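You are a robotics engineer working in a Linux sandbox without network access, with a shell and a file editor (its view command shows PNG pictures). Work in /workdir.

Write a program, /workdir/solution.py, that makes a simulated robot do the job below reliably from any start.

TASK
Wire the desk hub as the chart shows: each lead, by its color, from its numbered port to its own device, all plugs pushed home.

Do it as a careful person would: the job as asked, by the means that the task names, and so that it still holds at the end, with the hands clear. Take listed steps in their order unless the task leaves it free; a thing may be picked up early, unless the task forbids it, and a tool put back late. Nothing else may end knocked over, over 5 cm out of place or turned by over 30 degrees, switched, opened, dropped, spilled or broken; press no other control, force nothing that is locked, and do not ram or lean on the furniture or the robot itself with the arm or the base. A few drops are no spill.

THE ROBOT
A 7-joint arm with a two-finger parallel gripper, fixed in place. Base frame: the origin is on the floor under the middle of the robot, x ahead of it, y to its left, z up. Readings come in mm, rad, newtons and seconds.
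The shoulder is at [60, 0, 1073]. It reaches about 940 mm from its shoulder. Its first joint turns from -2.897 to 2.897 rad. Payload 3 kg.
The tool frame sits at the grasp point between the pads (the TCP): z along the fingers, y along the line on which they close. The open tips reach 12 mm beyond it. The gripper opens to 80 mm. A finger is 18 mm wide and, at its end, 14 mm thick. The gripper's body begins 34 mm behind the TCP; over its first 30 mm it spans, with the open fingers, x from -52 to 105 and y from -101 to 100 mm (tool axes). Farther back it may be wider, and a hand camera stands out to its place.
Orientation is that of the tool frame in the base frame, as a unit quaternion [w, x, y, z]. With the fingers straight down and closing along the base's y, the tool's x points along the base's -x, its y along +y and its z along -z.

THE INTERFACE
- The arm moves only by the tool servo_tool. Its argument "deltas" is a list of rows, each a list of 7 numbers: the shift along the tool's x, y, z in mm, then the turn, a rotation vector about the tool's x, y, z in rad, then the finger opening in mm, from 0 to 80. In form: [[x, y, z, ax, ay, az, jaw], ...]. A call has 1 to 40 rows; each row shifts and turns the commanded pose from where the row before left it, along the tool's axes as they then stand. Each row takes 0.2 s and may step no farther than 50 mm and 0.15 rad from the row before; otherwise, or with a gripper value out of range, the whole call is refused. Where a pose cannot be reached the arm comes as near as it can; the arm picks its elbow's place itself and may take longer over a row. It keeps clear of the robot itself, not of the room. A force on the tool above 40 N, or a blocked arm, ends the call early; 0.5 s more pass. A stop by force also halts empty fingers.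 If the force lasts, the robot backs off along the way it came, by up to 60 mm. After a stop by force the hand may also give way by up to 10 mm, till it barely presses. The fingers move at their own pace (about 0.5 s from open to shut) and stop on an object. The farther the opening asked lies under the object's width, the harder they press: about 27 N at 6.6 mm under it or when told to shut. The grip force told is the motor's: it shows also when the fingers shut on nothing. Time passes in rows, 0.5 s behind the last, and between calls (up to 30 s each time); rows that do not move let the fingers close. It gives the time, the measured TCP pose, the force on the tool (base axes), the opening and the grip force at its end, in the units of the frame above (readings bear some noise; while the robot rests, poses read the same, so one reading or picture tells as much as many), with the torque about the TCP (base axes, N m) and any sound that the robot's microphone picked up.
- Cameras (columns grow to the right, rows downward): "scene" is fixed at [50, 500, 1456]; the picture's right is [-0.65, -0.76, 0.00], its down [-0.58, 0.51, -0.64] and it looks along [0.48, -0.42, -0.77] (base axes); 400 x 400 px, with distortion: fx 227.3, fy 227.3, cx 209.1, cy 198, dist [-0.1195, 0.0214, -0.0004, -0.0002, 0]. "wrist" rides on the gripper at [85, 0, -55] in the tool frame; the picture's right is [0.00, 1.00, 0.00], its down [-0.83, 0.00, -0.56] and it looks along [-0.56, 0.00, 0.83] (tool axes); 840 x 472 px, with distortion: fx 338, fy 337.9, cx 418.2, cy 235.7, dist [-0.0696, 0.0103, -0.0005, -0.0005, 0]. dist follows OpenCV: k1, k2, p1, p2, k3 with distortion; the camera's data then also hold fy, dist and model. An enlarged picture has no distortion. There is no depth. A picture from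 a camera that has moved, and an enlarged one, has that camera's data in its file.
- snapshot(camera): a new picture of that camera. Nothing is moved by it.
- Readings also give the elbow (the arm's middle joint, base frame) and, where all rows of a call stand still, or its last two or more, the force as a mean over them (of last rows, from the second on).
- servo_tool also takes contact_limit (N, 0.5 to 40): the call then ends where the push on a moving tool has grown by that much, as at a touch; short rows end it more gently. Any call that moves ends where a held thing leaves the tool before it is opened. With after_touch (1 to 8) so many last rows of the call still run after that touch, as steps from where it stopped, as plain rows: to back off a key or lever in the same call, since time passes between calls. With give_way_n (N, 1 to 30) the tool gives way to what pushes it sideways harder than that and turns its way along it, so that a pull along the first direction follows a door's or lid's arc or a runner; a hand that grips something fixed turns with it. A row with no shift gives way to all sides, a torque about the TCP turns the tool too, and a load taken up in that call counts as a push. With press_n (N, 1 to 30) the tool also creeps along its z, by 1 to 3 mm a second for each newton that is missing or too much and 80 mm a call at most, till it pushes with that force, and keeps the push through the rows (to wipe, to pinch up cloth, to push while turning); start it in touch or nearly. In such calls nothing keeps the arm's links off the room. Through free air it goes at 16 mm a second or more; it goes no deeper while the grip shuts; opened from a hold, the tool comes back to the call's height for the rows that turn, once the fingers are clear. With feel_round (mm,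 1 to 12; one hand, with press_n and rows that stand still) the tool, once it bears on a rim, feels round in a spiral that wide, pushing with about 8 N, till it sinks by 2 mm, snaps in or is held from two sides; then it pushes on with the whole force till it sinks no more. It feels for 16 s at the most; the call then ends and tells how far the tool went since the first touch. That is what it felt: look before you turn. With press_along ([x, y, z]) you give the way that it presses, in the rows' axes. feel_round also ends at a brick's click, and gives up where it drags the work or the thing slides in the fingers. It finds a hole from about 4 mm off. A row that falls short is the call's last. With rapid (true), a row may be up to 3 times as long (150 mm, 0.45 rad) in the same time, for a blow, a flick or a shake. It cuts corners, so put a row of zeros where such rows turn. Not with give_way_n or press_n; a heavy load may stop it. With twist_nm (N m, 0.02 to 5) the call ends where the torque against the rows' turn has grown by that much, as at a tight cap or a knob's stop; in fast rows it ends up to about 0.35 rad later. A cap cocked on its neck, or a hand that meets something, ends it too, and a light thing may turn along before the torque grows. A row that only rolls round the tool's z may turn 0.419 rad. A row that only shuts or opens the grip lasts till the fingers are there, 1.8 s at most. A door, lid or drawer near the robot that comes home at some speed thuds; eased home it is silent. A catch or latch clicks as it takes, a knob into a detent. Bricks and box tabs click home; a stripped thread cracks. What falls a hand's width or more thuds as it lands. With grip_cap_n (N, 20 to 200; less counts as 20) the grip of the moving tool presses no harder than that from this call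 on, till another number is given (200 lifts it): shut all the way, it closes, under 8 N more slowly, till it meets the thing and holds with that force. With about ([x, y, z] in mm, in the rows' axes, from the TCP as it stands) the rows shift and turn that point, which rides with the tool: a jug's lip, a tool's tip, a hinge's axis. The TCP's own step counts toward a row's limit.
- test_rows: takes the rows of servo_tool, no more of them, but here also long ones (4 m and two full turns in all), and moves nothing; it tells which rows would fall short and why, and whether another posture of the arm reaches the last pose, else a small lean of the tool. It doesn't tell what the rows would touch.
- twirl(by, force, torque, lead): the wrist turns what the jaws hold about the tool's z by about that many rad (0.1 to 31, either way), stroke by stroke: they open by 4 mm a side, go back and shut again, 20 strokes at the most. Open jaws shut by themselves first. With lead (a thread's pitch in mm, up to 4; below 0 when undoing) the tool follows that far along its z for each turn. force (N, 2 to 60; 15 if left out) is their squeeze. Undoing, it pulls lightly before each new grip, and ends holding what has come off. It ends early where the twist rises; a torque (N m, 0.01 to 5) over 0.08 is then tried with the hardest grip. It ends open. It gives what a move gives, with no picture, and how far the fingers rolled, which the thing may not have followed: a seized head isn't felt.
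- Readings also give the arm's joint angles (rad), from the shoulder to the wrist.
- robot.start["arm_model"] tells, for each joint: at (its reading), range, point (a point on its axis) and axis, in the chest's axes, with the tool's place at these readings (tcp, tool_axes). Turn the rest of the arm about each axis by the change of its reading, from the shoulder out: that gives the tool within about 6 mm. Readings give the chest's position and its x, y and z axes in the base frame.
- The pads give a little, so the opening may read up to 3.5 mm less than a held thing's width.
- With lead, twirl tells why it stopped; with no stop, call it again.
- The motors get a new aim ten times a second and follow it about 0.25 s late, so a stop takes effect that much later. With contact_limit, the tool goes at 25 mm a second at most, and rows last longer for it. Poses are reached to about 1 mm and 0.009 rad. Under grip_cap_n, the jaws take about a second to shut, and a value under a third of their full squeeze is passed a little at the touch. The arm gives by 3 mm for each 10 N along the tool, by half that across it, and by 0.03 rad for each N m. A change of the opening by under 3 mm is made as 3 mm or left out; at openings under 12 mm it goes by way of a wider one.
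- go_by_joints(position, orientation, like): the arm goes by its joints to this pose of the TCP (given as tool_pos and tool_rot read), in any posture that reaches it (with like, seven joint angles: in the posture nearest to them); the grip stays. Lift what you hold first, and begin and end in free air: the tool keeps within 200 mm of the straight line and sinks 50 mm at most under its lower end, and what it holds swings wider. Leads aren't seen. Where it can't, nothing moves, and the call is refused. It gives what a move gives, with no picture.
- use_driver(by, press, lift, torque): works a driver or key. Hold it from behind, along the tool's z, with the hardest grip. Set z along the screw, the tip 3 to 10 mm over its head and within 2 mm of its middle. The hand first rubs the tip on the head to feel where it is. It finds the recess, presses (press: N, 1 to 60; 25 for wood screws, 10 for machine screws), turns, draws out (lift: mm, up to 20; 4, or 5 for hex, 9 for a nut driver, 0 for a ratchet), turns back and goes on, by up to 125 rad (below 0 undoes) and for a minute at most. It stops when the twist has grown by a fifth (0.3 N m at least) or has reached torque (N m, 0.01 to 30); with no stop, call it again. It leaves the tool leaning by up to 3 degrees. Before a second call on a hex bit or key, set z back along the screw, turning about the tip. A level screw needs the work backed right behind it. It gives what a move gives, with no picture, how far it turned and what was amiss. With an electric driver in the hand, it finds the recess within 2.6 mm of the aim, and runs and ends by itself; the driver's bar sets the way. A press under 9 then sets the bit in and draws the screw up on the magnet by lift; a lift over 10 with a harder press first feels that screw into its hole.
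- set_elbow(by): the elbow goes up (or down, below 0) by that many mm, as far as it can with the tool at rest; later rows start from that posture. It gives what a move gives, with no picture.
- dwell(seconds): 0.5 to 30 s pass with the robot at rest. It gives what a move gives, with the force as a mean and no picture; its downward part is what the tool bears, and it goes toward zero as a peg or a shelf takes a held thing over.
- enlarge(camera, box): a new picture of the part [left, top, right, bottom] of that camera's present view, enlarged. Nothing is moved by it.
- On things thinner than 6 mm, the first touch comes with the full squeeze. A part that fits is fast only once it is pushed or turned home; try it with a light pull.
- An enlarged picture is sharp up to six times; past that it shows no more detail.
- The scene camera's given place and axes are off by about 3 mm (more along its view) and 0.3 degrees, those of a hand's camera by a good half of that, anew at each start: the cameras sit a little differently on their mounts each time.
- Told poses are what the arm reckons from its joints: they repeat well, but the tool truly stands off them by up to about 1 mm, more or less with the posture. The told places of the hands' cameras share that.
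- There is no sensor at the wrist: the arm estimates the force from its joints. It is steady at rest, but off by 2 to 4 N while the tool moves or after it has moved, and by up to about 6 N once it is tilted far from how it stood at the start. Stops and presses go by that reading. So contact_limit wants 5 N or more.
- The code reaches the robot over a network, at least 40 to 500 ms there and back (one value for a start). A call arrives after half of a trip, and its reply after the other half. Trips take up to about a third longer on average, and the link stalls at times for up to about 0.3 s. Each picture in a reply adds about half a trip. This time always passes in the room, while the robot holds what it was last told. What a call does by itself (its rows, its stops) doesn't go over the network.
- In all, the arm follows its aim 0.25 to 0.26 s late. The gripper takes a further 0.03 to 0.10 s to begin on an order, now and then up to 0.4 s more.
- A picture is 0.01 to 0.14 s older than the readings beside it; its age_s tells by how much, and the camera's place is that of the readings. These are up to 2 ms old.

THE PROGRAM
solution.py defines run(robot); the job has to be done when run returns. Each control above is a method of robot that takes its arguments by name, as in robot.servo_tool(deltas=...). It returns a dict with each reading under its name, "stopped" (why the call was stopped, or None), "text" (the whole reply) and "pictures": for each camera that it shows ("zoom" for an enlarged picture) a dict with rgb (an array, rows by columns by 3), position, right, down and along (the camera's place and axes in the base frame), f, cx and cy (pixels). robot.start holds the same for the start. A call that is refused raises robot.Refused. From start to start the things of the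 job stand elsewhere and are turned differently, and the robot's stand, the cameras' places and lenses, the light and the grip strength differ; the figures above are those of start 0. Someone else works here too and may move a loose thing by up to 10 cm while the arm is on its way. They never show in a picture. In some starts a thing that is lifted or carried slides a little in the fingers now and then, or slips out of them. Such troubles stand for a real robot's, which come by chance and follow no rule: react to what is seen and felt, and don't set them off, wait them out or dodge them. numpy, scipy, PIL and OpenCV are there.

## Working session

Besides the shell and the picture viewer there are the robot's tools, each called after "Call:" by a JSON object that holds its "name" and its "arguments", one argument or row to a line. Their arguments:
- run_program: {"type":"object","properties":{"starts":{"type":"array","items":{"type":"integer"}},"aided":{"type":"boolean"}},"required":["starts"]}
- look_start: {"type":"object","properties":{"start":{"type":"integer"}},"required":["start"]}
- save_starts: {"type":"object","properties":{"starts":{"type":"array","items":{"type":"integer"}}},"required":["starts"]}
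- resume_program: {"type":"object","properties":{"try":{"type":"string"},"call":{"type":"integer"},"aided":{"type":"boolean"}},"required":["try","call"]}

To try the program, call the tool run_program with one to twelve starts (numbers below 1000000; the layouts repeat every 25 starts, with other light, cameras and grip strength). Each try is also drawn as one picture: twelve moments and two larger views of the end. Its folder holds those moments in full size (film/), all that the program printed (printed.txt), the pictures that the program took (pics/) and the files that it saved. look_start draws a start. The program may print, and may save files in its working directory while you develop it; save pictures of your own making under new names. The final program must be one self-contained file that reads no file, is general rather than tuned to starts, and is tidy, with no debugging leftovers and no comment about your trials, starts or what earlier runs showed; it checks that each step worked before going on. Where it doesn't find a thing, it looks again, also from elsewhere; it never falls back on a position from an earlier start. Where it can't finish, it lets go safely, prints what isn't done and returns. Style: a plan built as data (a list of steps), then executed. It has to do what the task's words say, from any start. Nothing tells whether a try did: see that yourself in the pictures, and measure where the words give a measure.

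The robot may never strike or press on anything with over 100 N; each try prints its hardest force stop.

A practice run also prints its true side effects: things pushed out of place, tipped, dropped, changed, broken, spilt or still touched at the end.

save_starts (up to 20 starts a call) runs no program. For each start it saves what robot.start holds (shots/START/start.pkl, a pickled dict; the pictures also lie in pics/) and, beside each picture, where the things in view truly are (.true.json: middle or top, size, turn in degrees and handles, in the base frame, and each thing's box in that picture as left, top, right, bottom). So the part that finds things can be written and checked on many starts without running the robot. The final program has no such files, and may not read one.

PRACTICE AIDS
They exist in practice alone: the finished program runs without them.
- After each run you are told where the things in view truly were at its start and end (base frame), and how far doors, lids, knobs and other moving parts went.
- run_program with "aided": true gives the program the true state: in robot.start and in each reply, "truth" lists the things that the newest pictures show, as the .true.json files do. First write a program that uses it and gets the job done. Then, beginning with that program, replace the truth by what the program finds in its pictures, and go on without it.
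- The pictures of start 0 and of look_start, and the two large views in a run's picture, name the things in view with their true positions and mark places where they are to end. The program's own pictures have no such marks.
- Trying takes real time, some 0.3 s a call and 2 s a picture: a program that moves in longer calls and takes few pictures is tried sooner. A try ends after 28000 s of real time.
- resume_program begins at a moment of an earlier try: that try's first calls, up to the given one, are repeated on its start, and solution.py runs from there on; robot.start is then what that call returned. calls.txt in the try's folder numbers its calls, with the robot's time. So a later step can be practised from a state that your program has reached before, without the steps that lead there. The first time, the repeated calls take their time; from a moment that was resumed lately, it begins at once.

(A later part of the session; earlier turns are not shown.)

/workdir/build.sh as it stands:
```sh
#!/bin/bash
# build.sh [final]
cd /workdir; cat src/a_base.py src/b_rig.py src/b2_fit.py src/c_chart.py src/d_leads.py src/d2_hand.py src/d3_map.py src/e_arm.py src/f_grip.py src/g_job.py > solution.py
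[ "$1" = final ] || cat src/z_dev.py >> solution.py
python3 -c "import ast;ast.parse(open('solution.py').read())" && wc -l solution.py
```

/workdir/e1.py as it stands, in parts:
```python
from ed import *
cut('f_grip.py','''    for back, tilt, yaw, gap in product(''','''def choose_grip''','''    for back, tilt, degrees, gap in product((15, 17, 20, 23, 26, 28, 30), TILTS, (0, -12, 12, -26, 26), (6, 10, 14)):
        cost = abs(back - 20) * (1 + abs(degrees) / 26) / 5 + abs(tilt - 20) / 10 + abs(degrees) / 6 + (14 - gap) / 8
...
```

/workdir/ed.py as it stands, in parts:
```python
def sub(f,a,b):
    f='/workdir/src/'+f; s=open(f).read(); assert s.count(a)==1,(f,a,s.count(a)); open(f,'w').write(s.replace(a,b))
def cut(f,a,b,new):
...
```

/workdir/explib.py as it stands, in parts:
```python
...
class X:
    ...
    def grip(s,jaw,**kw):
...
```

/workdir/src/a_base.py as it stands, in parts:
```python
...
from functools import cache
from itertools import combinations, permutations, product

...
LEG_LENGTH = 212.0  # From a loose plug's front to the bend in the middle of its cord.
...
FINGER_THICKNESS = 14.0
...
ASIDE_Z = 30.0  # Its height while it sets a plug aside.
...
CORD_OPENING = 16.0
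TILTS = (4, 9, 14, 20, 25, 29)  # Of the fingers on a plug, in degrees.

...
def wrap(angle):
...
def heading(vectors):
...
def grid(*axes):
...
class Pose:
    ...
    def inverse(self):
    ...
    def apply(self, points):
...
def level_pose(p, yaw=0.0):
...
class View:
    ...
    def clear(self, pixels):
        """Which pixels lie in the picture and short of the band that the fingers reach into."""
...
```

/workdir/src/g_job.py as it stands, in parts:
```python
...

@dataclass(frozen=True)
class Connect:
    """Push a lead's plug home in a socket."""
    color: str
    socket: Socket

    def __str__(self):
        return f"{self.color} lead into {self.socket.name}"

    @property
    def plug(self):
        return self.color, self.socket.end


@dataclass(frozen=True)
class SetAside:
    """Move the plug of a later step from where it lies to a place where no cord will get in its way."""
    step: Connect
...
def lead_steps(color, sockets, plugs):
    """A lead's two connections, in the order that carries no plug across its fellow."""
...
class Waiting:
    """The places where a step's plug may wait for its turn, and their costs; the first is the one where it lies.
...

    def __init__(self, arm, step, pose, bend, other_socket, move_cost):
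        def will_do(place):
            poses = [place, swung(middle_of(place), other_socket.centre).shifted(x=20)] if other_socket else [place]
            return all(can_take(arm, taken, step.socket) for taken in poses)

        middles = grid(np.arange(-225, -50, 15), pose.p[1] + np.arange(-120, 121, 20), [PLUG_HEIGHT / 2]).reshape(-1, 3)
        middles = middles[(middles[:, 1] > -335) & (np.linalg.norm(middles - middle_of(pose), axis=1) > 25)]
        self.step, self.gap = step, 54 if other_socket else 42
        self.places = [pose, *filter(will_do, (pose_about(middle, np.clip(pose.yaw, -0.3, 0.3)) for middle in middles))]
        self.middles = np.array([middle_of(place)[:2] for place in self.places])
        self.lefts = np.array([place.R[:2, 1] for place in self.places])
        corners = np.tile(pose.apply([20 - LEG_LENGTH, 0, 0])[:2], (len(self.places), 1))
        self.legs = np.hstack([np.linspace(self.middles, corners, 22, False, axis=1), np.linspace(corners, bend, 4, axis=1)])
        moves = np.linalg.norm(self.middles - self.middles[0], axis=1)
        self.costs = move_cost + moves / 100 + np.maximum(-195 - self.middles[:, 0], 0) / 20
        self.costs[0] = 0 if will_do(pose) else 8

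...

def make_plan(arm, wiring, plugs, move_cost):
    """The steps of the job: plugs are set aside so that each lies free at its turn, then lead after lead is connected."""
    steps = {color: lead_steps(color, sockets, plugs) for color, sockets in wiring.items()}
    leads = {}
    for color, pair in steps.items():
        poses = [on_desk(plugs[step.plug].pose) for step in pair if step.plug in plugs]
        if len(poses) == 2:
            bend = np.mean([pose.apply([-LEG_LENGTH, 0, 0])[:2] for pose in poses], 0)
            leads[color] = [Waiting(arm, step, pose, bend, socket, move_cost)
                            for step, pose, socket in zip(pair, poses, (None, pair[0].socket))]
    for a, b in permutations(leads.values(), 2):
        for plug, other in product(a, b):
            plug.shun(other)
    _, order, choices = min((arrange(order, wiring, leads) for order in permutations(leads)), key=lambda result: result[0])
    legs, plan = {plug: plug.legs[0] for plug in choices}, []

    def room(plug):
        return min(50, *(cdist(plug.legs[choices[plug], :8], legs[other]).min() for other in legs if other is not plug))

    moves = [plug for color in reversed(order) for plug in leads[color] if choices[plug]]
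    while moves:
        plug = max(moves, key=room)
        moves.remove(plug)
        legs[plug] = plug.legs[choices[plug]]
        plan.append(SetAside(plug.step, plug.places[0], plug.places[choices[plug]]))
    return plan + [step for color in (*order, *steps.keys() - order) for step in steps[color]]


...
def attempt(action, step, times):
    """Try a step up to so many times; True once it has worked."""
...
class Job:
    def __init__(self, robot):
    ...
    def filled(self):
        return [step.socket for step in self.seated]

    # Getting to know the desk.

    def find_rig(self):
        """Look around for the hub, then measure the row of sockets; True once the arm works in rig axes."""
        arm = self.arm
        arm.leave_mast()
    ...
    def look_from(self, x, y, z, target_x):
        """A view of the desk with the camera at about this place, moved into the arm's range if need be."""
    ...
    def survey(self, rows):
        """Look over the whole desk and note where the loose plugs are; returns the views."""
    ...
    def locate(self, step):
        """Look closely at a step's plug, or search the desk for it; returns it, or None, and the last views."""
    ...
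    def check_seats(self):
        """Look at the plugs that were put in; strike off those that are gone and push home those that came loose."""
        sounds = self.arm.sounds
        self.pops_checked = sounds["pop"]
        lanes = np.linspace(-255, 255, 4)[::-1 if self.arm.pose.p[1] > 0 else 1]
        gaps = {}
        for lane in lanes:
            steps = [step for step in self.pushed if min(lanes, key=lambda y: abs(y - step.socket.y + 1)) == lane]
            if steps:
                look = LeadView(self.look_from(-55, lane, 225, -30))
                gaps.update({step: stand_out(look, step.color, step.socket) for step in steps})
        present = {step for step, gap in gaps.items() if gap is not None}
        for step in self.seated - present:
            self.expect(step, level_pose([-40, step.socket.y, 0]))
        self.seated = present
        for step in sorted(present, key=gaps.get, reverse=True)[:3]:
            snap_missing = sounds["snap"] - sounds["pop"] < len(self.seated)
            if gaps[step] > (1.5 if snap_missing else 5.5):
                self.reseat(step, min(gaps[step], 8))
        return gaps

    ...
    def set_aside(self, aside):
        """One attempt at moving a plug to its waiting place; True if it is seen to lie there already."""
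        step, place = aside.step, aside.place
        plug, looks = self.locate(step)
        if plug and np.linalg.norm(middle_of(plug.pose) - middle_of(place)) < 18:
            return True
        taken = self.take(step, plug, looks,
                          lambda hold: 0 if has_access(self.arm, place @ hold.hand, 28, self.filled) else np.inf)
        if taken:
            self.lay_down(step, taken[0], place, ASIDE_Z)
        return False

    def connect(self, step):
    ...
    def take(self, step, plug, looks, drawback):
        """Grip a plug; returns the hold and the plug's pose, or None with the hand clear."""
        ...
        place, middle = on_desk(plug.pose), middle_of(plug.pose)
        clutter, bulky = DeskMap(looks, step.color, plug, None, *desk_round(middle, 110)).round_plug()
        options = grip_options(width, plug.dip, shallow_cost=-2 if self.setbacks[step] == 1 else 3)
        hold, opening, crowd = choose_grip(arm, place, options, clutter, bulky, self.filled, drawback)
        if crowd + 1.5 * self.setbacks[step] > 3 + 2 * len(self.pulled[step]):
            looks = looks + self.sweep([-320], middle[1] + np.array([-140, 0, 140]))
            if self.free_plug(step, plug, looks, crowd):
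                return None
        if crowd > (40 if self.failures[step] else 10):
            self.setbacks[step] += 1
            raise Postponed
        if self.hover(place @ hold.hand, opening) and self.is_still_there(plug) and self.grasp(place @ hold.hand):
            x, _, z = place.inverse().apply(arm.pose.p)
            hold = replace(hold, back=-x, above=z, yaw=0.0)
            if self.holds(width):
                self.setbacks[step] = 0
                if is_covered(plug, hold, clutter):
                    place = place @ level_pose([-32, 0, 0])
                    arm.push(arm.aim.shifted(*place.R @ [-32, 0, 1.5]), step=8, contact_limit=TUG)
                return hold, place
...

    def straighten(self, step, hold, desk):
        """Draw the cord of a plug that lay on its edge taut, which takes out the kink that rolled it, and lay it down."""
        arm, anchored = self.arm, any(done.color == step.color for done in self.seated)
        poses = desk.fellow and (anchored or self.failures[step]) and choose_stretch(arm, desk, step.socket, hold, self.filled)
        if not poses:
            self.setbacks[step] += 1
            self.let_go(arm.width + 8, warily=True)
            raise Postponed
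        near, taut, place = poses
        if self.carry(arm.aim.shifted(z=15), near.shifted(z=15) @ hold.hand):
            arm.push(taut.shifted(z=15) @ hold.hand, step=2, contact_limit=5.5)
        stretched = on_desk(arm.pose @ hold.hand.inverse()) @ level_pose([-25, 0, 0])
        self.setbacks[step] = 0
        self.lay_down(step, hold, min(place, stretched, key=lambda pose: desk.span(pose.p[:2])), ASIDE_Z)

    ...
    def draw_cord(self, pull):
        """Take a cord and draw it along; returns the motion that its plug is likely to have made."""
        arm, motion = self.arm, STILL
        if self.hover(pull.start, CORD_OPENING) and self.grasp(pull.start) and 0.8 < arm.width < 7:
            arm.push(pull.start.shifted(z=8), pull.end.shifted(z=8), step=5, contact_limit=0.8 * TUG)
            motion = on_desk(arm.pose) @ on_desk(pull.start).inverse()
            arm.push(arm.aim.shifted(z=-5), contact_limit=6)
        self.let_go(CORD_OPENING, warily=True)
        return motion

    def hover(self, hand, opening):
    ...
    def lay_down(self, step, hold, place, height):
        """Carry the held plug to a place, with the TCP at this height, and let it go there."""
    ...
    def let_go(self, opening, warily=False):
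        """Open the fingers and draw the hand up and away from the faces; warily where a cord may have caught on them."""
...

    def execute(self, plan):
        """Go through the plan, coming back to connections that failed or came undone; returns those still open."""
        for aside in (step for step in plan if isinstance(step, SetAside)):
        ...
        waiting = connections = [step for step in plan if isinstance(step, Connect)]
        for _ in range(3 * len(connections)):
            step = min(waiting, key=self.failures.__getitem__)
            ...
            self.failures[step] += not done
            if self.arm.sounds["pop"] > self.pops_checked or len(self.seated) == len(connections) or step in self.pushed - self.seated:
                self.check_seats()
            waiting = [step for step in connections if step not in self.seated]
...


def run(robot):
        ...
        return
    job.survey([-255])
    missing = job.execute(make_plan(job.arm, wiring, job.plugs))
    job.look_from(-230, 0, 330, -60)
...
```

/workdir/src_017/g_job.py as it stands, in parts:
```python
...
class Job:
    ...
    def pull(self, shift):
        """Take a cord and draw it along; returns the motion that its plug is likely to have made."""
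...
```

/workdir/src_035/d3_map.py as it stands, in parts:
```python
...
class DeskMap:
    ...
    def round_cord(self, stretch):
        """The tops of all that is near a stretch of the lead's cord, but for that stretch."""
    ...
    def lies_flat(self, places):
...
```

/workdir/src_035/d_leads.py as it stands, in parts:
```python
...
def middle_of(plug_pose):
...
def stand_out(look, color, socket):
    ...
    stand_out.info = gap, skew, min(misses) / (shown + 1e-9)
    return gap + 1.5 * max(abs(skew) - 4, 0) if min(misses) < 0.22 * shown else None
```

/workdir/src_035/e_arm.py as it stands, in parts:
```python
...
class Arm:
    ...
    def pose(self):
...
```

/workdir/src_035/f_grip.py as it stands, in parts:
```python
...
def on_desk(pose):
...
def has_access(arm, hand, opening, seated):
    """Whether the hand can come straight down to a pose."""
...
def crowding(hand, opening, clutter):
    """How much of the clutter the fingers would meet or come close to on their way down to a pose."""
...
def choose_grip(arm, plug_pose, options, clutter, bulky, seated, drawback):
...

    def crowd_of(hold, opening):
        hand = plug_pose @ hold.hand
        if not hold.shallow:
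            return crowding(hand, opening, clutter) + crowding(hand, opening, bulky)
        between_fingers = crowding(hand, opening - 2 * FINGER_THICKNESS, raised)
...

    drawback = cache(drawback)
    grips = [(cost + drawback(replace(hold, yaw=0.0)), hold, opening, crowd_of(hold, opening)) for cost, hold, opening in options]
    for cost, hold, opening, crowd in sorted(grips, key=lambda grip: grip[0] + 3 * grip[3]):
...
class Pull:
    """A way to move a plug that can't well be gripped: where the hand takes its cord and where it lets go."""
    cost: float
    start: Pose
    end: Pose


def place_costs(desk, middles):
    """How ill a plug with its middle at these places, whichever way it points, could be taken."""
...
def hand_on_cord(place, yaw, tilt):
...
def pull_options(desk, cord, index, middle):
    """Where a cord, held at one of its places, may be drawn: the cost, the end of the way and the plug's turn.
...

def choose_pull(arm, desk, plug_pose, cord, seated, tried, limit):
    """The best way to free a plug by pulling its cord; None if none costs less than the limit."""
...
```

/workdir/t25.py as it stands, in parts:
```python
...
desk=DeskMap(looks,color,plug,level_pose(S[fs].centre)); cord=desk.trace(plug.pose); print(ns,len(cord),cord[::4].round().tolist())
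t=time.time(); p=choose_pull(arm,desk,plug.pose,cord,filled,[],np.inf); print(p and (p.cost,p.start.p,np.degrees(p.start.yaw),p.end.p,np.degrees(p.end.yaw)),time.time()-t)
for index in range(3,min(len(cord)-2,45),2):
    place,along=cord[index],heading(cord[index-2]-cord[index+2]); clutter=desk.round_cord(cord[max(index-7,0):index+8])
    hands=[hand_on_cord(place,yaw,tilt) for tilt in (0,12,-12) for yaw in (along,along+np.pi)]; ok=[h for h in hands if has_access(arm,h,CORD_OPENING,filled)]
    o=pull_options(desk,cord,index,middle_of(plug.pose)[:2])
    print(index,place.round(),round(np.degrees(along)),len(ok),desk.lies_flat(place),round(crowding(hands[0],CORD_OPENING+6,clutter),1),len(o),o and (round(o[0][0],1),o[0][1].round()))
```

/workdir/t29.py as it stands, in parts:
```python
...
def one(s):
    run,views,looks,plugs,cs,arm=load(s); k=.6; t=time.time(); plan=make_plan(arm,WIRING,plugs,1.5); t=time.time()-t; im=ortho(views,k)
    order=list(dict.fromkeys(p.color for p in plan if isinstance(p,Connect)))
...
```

```bash
cd /workdir && cat > /tmp/e.py <<'EOF'
import sys; sys.path.insert(0,'/workdir')
from ed import *
# 1. planning in rounds
sub('g_job.py','def __init__(self, arm, step, pose, bend, other_socket, move_cost):','def __init__(self, arm, step, pose, corner, bend, other_socket, move_cost):')
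sub('g_job.py','corners = np.tile(pose.apply([20 - LEG_LENGTH, 0, 0])[:2], (len(self.places), 1))','corners = np.tile(corner, (len(self.places), 1))')
cut('g_job.py','def make_plan(','    for a, b in permutations(leads','''def make_plan(arm, wiring, plugs, first_seen, move_cost):
    """The steps of the job: plugs are set aside so that each lies free at its turn, then lead after lead is connected.

    The middle of each cord is taken to be where it was when the plugs were first seen.
    """
    steps = {color: lead_steps(color, sockets, plugs) for color, sockets in wiring.items()}
    leads = {}
    for color, pair in steps.items():
        if all(step.plug in plugs for step in pair):
            origins = [on_desk(first_seen.get(step.plug, plugs[step.plug]).pose) for step in pair]
            corners = [pose.apply([20 - LEG_LENGTH, 0, 0])[:2] for pose in origins]
            bend = np.mean([pose.apply([-LEG_LENGTH, 0, 0])[:2] for pose in origins], 0)
            leads[color] = [Waiting(arm, step, on_desk(plugs[step.plug].pose), corner, bend, socket, move_cost)
                            for step, corner, socket in zip(pair, corners, (None, pair[0].socket))]
''')
sub('g_job.py','''        """One attempt at moving a plug to its waiting place; True if it is seen to lie there already."""
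        step, place = aside.step, aside.place
        plug, looks = self.locate(step)
        if plug and np.linalg.norm(middle_of(plug.pose) - middle_of(place)) < 18:
            return True
        taken = self.take(step, plug, looks,
                          lambda hold: 0 if has_access(self.arm, place @ hold.hand, 28, self.filled) else np.inf)
        if taken:
            self.lay_down(step, taken[0], place, ASIDE_Z)
        return False
''','''        """One attempt at moving a plug to its waiting place; a plug that has shifted is left to the next plan."""
        step, place = aside.step, aside.place
        plug, looks = self.locate(step)
        if not plug or np.linalg.norm(middle_of(plug.pose) - middle_of(aside.lies)) > 25:
            raise Postponed
        taken = self.take(step, plug, looks,
                          lambda hold: 0 if has_access(self.arm, place @ hold.hand, 28, self.filled) else np.inf)
        if taken:
            self.lay_down(step, taken[0], place, ASIDE_Z)
        return bool(taken)
''')
cut('g_job.py','    def execute(self, plan):','        for _ in range(3 * len(connections)):','''    def prepare(self, wiring):
        """Plan, set plugs aside and look again, until no move is worth it any more; returns the connections in their order."""
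        first_seen = None
        for move_cost in MOVE_COSTS:
            self.survey([-255])
            first_seen = first_seen or dict(self.plugs)
            plan = make_plan(self.arm, wiring, self.plugs, first_seen, move_cost)
            asides = [step for step in plan if isinstance(step, SetAside)]
            if not asides:
                break
            for aside in asides:
                attempt(self.set_aside, aside, 2)
            self.setbacks.clear()
        return [step for step in plan if isinstance(step, Connect)]

    def execute(self, connections):
        """Make the connections, coming back to those that failed or came undone; returns those still open."""
        waiting = connections
''')
sub('g_job.py','''            if self.arm.sounds["pop"] > self.pops_checked or len(self.seated) == len(connections) or step in self.pushed - self.seated:
''','''            popped, astray = self.arm.sounds["pop"] > self.pops_checked, step in self.pushed - self.seated
            if popped or astray or len(self.seated) == len(connections):
''')
cut('g_job.py','    job.survey([-255])\n    missing',None,'''    missing = job.execute(job.prepare(wiring))
    job.look_from(-230, 0, 330, -60)
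    if missing:
        print("Not done: " + "; ".join(map(str, missing)))
    elif job.unlatched:
        print(f"Not done: all plugs are in their sockets, but {job.unlatched} did not click home.")
    else:
        print("All six leads are plugged in.")
''')
sub('g_job.py','''        return [step.socket for step in self.seated]
''','''        return [step.socket for step in self.seated]

    @property
    def unlatched(self):
        """How many of the plugs in their sockets have not been heard to latch."""
        return max(len(self.seated) - self.arm.sounds["snap"] + self.arm.sounds["pop"], 0)
''')
sub('a_base.py','TILTS = (4','MOVE_COSTS = (1.5, 4, 8)  # What setting a plug aside has to gain, in each round of planning.\nTILTS = (4')
sub('a_base.py','from itertools import combinations, permutations, product','from itertools import islice, permutations, product')
# 2. pulls
sub('f_grip.py','''    start: Pose
    end: Pose
''','''    start: Pose
    end: Pose
    opening: float
''')
cut('f_grip.py','def choose_pull(',None,'''def cord_grips(arm, desk, cord, index, seated):
    """The best few ways to take a cord at one of its places: the cost, the hand's pose and the opening."""
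    along, clutter = heading(cord[index - 2] - cord[index + 2]), desk.round_cord(cord[max(index - 7, 0):index + 8])
    grips = []
    for degrees, tilt, about_face in product((0, -25, 25, -45, 45), (0, 12, -12, 25), (0, np.pi)):
        hand = hand_on_cord(cord[index], wrap(along + np.radians(degrees) + about_face), tilt)
        opening = CORD_OPENING + 18 * abs(np.tan(np.radians(degrees)))
        if abs(hand.yaw) < 2.2:
            grips.append((abs(degrees) / 12 + abs(tilt) / 25 + 3 * crowding(hand, opening + 6, clutter), hand, opening))
    return list(islice((grip for grip in sorted(grips, key=lambda grip: grip[0]) if has_access(arm, *grip[1:], seated)), 6))


def choose_pull(arm, desk, plug_pose, cord, seated, tried, limit):
    """The best way to free a plug by pulling its cord; None if none costs less than the limit."""
    best = None
    for index in range(3, min(len(cord) - 2, 45), 2):
        base = index / 8 + 4 * sum(np.exp(-np.sum((old - cord[index]) ** 2) / 300) for old in tried)
        grips = cord_grips(arm, desk, cord, index, seated) if base < limit and desk.lies_flat(cord[index]) else []
        ways = pull_options(desk, cord, index, middle_of(plug_pose)[:2]) if grips and base + grips[0][0] < limit else []
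        for (way_cost, end, turn), (grip_cost, hand, opening) in product(ways, grips):
            cost, yaw = base + way_cost + grip_cost, hand.yaw + turn
            ends = (hand_on_cord(end, yaw, tilt) for tilt in (0, 14, -14, -25) if cost < limit and abs(yaw) < 2.2)
            reached = next((pose for pose in ends if has_access(arm, pose, CORD_OPENING, seated)), None)
            if reached:
                limit, best = cost, Pull(cost, hand, reached, opening)
    return best
''')
sub('g_job.py','self.hover(pull.start, CORD_OPENING)','self.hover(pull.start, pull.opening)')
sub('g_job.py','''        if crowd > (40 if self.failures[step] else 10):
            self.setbacks[step] += 1
            raise Postponed
''','''        if crowd > (40 if self.failures[step] or self.setbacks[step] > 1 else 10):
            self.setbacks[step] += 1
            if self.has_loose_neighbor(plug):
                raise Postponed
            return None
''')
sub('g_job.py','''    def straighten(self''','''    def has_loose_neighbor(self, plug):
        """Whether a lead that is yet to be taken away lies close to a plug."""
        leg = grid(np.linspace(-LEG_LENGTH, 0, 22), [0], [0])
        return any(np.linalg.norm(other.pose.apply(leg) - middle_of(plug.pose), axis=-1).min() < 35
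                   for other in self.plugs.values() if other.color != plug.color)

    def straighten(self''')
# 3. trapped cords
cut('f_grip.py','        if not hold.shallow:\n            return crowding','\n    drawback = cache','''        trapped = crowding(hand, opening - 2 * FINGER_THICKNESS, raised)
        if hold.shallow:
            return trapped + 0.1 * crowding(hand, opening, raised) + 2 * crowding(hand, opening, bulky)
        return 0.7 * trapped + crowding(hand, opening, clutter) + crowding(hand, opening, bulky)
''')
# 5. seats
sub('d_leads.py','gap + 1.5 * max(abs(skew) - 4, 0) if','gap + 0.4 * abs(skew) if')
sub('g_job.py','''            snap_missing = sounds["snap"] - sounds["pop"] < len(self.seated)
            if gaps[step] > (1.5 if snap_missing else 5.5):
''','''            if gaps[step] > (1.5 if self.unlatched else 7):
''')
EOF
python3 /tmp/e.py; grep -n "combinations" src/*.py; grep -n "def check_seats" -B8 -A22 src/g_job.py
```

```text
293-        return None, survey or looks
294-
295-    def other_end(self, step):
296-        """The pose of the other plug of a step's lead, or None if it isn't known."""
297-        poses = [level_pose(done.socket.centre) for done in self.seated if done.color == step.color]
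298-        poses += [plug.pose for key, plug in self.plugs.items() if key[0] == step.color and key != step.plug]
299-        return poses[0] if poses else None
300-
301:    def check_seats(self):
302-        """Look at the plugs that were put in; strike off those that are gone and push home those that came loose."""
303-        sounds = self.arm.sounds
304-        self.pops_checked = sounds["pop"]
305-        lanes = np.linspace(-255, 255, 4)[::-1 if self.arm.pose.p[1] > 0 else 1]
306-        gaps = {}
307-        for lane in lanes:
308-            steps = [step for step in self.pushed if min(lanes, key=lambda y: abs(y - step.socket.y + 1)) == lane]
309-            if steps:
310-                look = LeadView(self.look_from(-55, lane, 225, -30))
311-                gaps.update({step: stand_out(look, step.color, step.socket) for step in steps})
312-        present = {step for step, gap in gaps.items() if gap is not None}
313-        for step in self.seated - present:
314-            self.expect(step, level_pose([-40, step.socket.y, 0]))
315-        self.seated = present
316-        for step in sorted(present, key=gaps.get, reverse=True)[:3]:
317-            if gaps[step] > (1.5 if self.unlatched else 7):
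318-                self.reseat(step, min(gaps[step], 8))
319-        return gaps
320-
321-    # The steps.
322-
323-    def set_aside(self, aside):
```

```bash
cd /workdir && cat > /tmp/e.py <<'EOF'
import sys; sys.path.insert(0,'/workdir')
from ed import *
cut('f_grip.py','@dataclass(frozen=True)\nclass Pull:','def place_costs','''@dataclass(frozen=True)
class Pull:
    """A way to move a plug that can't well be gripped: where the hand takes its cord and where it lets go.

    At the start the fingers may be turned off the cord's line by an angle, the skew.
    """
    cost: float
    start: Pose
    skew: float
    end: Pose = None

    @property
    def opening(self):
        return CORD_OPENING + 18 * abs(np.tan(self.skew))


''')
cut('f_grip.py','def cord_grips(',None,'''def cord_grips(arm, desk, cord, index, seated):
    """The best few ways to take a cord at one of its places, as pulls with no end yet."""
    along, clutter = heading(cord[index - 2] - cord[index + 2]), desk.round_cord(cord[max(index - 7, 0):index + 8])
    grips = []
    for skew, tilt, about_face in product(np.radians([0, -25, 25, -45, 45]), (0, 12, -12, 25), (0, np.pi)):
        grip = Pull(5 * abs(skew) + abs(tilt) / 25, hand_on_cord(cord[index], along + skew + about_face, tilt), skew)
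        if abs(grip.start.yaw) < 2.2:
            grips.append(replace(grip, cost=grip.cost + 3 * crowding(grip.start, grip.opening + 6, clutter)))
    grips.sort(key=lambda grip: grip.cost)
    return list(islice((grip for grip in grips if has_access(arm, grip.start, grip.opening, seated)), 6))


def choose_pull(arm, desk, plug_pose, cord, seated, tried, limit):
    """The best way to free a plug by pulling its cord; None if none costs less than the limit."""
    best = None
    for index in range(3, min(len(cord) - 2, 45), 2):
        base = index / 8 + 4 * sum(np.exp(-np.sum((old - cord[index]) ** 2) / 300) for old in tried)
        grips = cord_grips(arm, desk, cord, index, seated) if base < limit and desk.lies_flat(cord[index]) else []
        ways = pull_options(desk, cord, index, middle_of(plug_pose)[:2]) if grips and base + grips[0].cost < limit else []
        for (way_cost, place, turn), grip in product(ways, grips):
            cost, yaw = base + way_cost + grip.cost, grip.start.yaw - grip.skew + turn
            ends = (hand_on_cord(place, yaw, tilt) for tilt in (0, 14, -14, -25) if cost < limit and abs(yaw) < 2.2)
            end = next((end for end in ends if has_access(arm, end, CORD_OPENING, seated)), None)
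            if end:
                limit, best = cost, replace(grip, cost=cost, end=end)
    return best
''')
sub('g_job.py','motion = on_desk(arm.pose) @ on_desk(pull.start).inverse()','motion = on_desk(arm.pose) @ level_pose([0, 0, 0], pull.skew) @ on_desk(pull.start).inverse()')
sub('g_job.py','''        self.let_go(CORD_OPENING, warily=True)
''','''        self.let_go(CORD_OPENING, warily=True)
''')
sub('g_job.py','''        sounds = self.arm.sounds
        self.pops_checked = sounds["pop"]
''','''        self.pops_checked = self.arm.sounds["pop"]
''')
EOF
python3 /tmp/e.py; ./build.sh; head -20 dev.py; sed -i 's/^for index in range(3,min.*$/sys.exit()\n&/' t25.py; python3 t25.py 035_start39 644 blue wide FAN port1,port2,port3,port4,port6,DRIVE,CARDS,LIGHT,MIC,VIDEO,FAN; python3 sm.py 035 -b 39 | cut -c1-200
```

```text
1853 solution.py
import pickle,sys,time
import glob,os,json
for f in sorted(glob.glob('/workdir/src/[a-g]*.py'),key=lambda f:f.replace('2_','~').replace('3_','~~')): exec(compile(open(f).read(),f,'exec'))
np.set_printoptions(precision=2,suppress=True,linewidth=200)
PAL=dict(red=(255,0,0),orange=(255,140,0),yellow=(255,255,0),green=(0,200,0),blue=(40,80,255),white=(255,255,255))
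def paint(L):
    im=sum(L.masks[c][...,None]*np.array(PAL[c]) for c in COLORS)
    return np.where(L.known[...,None]>.5,im,im*.4+50)
def montage(ims,cols,k=1,rot=True,name='view/a.png'):
    ims=[cv2.resize(np.clip(i[::-1,::-1] if rot else i,0,255).astype(np.uint8),None,fx=k,fy=k,interpolation=cv2.INTER_AREA if k<1 else cv2.INTER_CUBIC) for i in ims]
    h=max(i.shape[0] for i in ims); w=max(i.shape[1] for i in ims)
    ims=[np.pad(i,((0,h-i.shape[0]+2),(0,w-i.shape[1]+2),(0,0)),constant_values=90) for i in ims]
    while len(ims)%cols: ims.append(np.zeros_like(ims[0]))
    cv2.imwrite('/workdir/'+name,np.vstack([np.hstack(ims[i:i+cols]) for i in range(0,len(ims),cols)])[:,:,::-1])

import pv
_P={}
def entry(run,n):
    if run not in _P: _P[run]=pv.pics(run)
    return _P[run][n]
[634, 636, 638, 640, 642, 644] 75 [[-42.0, -163.0], [-52.0, -146.0], [-65.0, -131.0], [-83.0, -121.0], [-102.0, -118.0], [-122.0, -121.0], [-140.0, -129.0], [-154.0, -143.0], [-162.0, -162.0], [-162.0, -181.0], [-156.0, -200.0], [-147.0, -218.0], [-134.0, -233.0], [-119.0, -246.0], [-107.0, -262.0], [-96.0, -279.0], [-86.0, -296.0], [-75.0, -313.0], [-64.0, -330.0]]
(np.float64(53.130028987456754), array([ -59.93, -139.87,   15.58]), np.float64(-26.374751974908076), array([-152.89, -164.62,   12.9 ]), np.float64(9.926113943509783)) 0.7291519641876221
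== 39
   ok: yp3~ yp3= yCA~ yCA= wLI~ wLI= oVI~ oVI= op6~ op6=
157 blue>FAN~to(-90,-258) (-99,-230,6@5 m.005) b20t9y0S w12.8 lay_down x
   ok: bFA= bp5~ bp5= gMI~ gMI= rp1~ rp1= rDR rp1 gp4 gMI
381 blue>port5 (-74,-201,6@-26 m.007) b23t4y-26S CROWD48 PULL#393 [-197,-137@-33 -234,-100 c9.0 w1.3 x
404 blue>port5 (-117,-177,5@-38 m.012) b20t29y26S CROWD10 POSTPONED
416 blue>FAN (-94,-205,5@-29 m.004) b15t9y0S w12.8 lay_down x
   ok: bFA oVI op6 wp2 wLI yp3
598 yellow>CARDS (-105,386,5@84 m.004) b20t14y0 w13.1 OK
625 blue>port5 (-24,-203,6@-66 m.005) NOGRIP POSTPONED
644 blue>port5 (-24,-203,6@-67 m.005) NOGRIP POSTPONED
656 blue>port5 (-24,-203,6@-66 m.004) NOGRIP POSTPONED
668 blue>port5 (-24,-203,6@-66 m.005) NOGRIP POSTPONED
```

```bash
cd /workdir && cat >> t25.py <<'EOF'
EOF
python3 - <<'EOF'
s=open('t25.py').read(); s=s[:s.index('sys.exit()')]+'''for index in range(3,min(len(cord)-2,45),2):
    g=cord_grips(arm,desk,cord,index,filled); o=pull_options(desk,cord,index,middle_of(plug.pose)[:2])
    print(index,cord[index].round(),desk.lies_flat(cord[index]),len(g),g and (round(g[0].cost,1),round(np.degrees(g[0].skew))),len(o),o and (round(o[0][0],1),o[0][1].round()))
'''
open('t25.py','w').write(s)
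EOF
python3 t25.py 035_start39 644 blue wide FAN port1,port2,port3,port4,port6,DRIVE,CARDS,LIGHT,MIC,VIDEO,FAN | sed 's/np.float64//g'; python3 pv.py 035_start39 2 0.8 636 640
```

```text
[634, 636, 638, 640, 642, 644] 75 [[-42.0, -163.0], [-52.0, -146.0], [-65.0, -131.0], [-83.0, -121.0], [-102.0, -118.0], [-122.0, -121.0], [-140.0, -129.0], [-154.0, -143.0], [-162.0, -162.0], [-162.0, -181.0], [-156.0, -200.0], [-147.0, -218.0], [-134.0, -233.0], [-119.0, -246.0], [-107.0, -262.0], [-96.0, -279.0], [-86.0, -296.0], [-75.0, -313.0], [-64.0, -330.0]]
((53.130028987456754), array([ -59.93, -139.87,   15.58]), (-26.374751974908076), array([-152.89, -164.62,   12.9 ]), (9.926113943509783)) 0.7106938362121582
3 [ -49. -150.] True 0 [] 13 ((30.2), array([-147., -173.]))
5 [ -55. -142.] True 3 ((24.6), 25) 16 ((27.9), array([-153., -165.]))
7 [ -62. -135.] True 4 ((16.4), 25) 11 ((46.6), array([ -99., -157.]))
9 [ -69. -128.] True 6 ((33.1), 25) 12 ((44.2), array([-107., -165.]))
11 [ -78. -123.] True 6 ((27.4), 0) 8 ((44.2), array([-116., -161.]))
13 [ -88. -120.] True 6 ((34.7), 0) 5 ((43.0), array([-140., -187.]))
15 [ -97. -118.] True 6 ((37.2), 0) 4 ((43.6), array([-135., -171.]))
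17 [-107. -118.] True 6 ((49.9), 25) 1 ((50.7), array([-130., -156.]))
19 [-117. -120.] True 6 ((57.9), 0) 0 []
21 [-127. -123.] True 6 ((78.3), 0) 0 []
23 [-136. -127.] False 6 ((84.8), 0) 0 []
25 [-144. -132.] True 6 ((86.9), 0) 0 []
27 [-152. -139.] True 6 ((96.6), -25) 0 []
29 [-157. -148.] True 6 ((67.5), 25) 0 []
31 [-161. -157.] True 6 ((21.2), 0) 0 []
33 [-164. -166.] True 6 ((35.3), -25) 0 []
35 [-163. -176.] True 6 ((80.0), -45) 0 []
37 [-161. -186.] True 6 ((85.6), 0) 0 []
39 [-158. -196.] True 6 ((78.5), 0) 0 []
41 [-154. -205.] False 6 ((97.3), 25) 0 []
43 [-150. -214.] False 6 ((92.2), 25) 0 []
```

View /workdir/view/a.png

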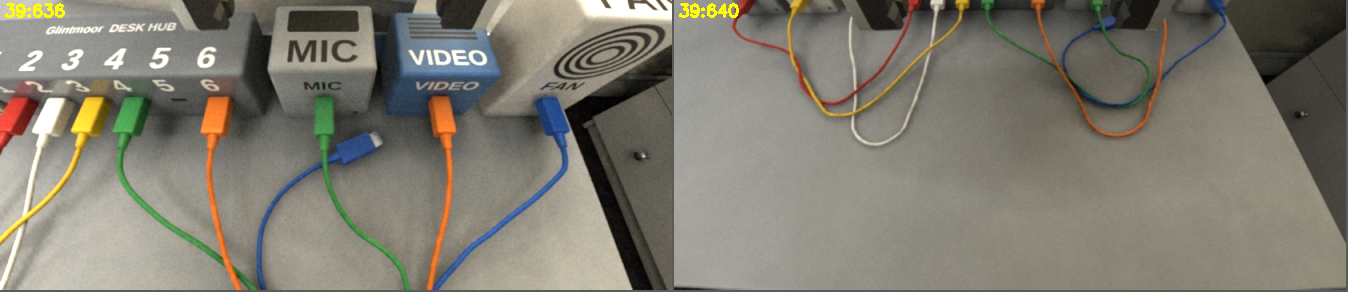

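```bash
cd /workdir && ./build.sh && rm -rf src_036 && cp -r src src_036 && python3 t29.py 2>&1 | tail -1; sed -i 's/make_plan(arm,WIRING,plugs,1.5)/make_plan(arm,WIRING,plugs,plugs,1.5)/' t29.py; python3 t29.py 0 2
```

```text
1853 solution.py
IndexError: list index out of range
```

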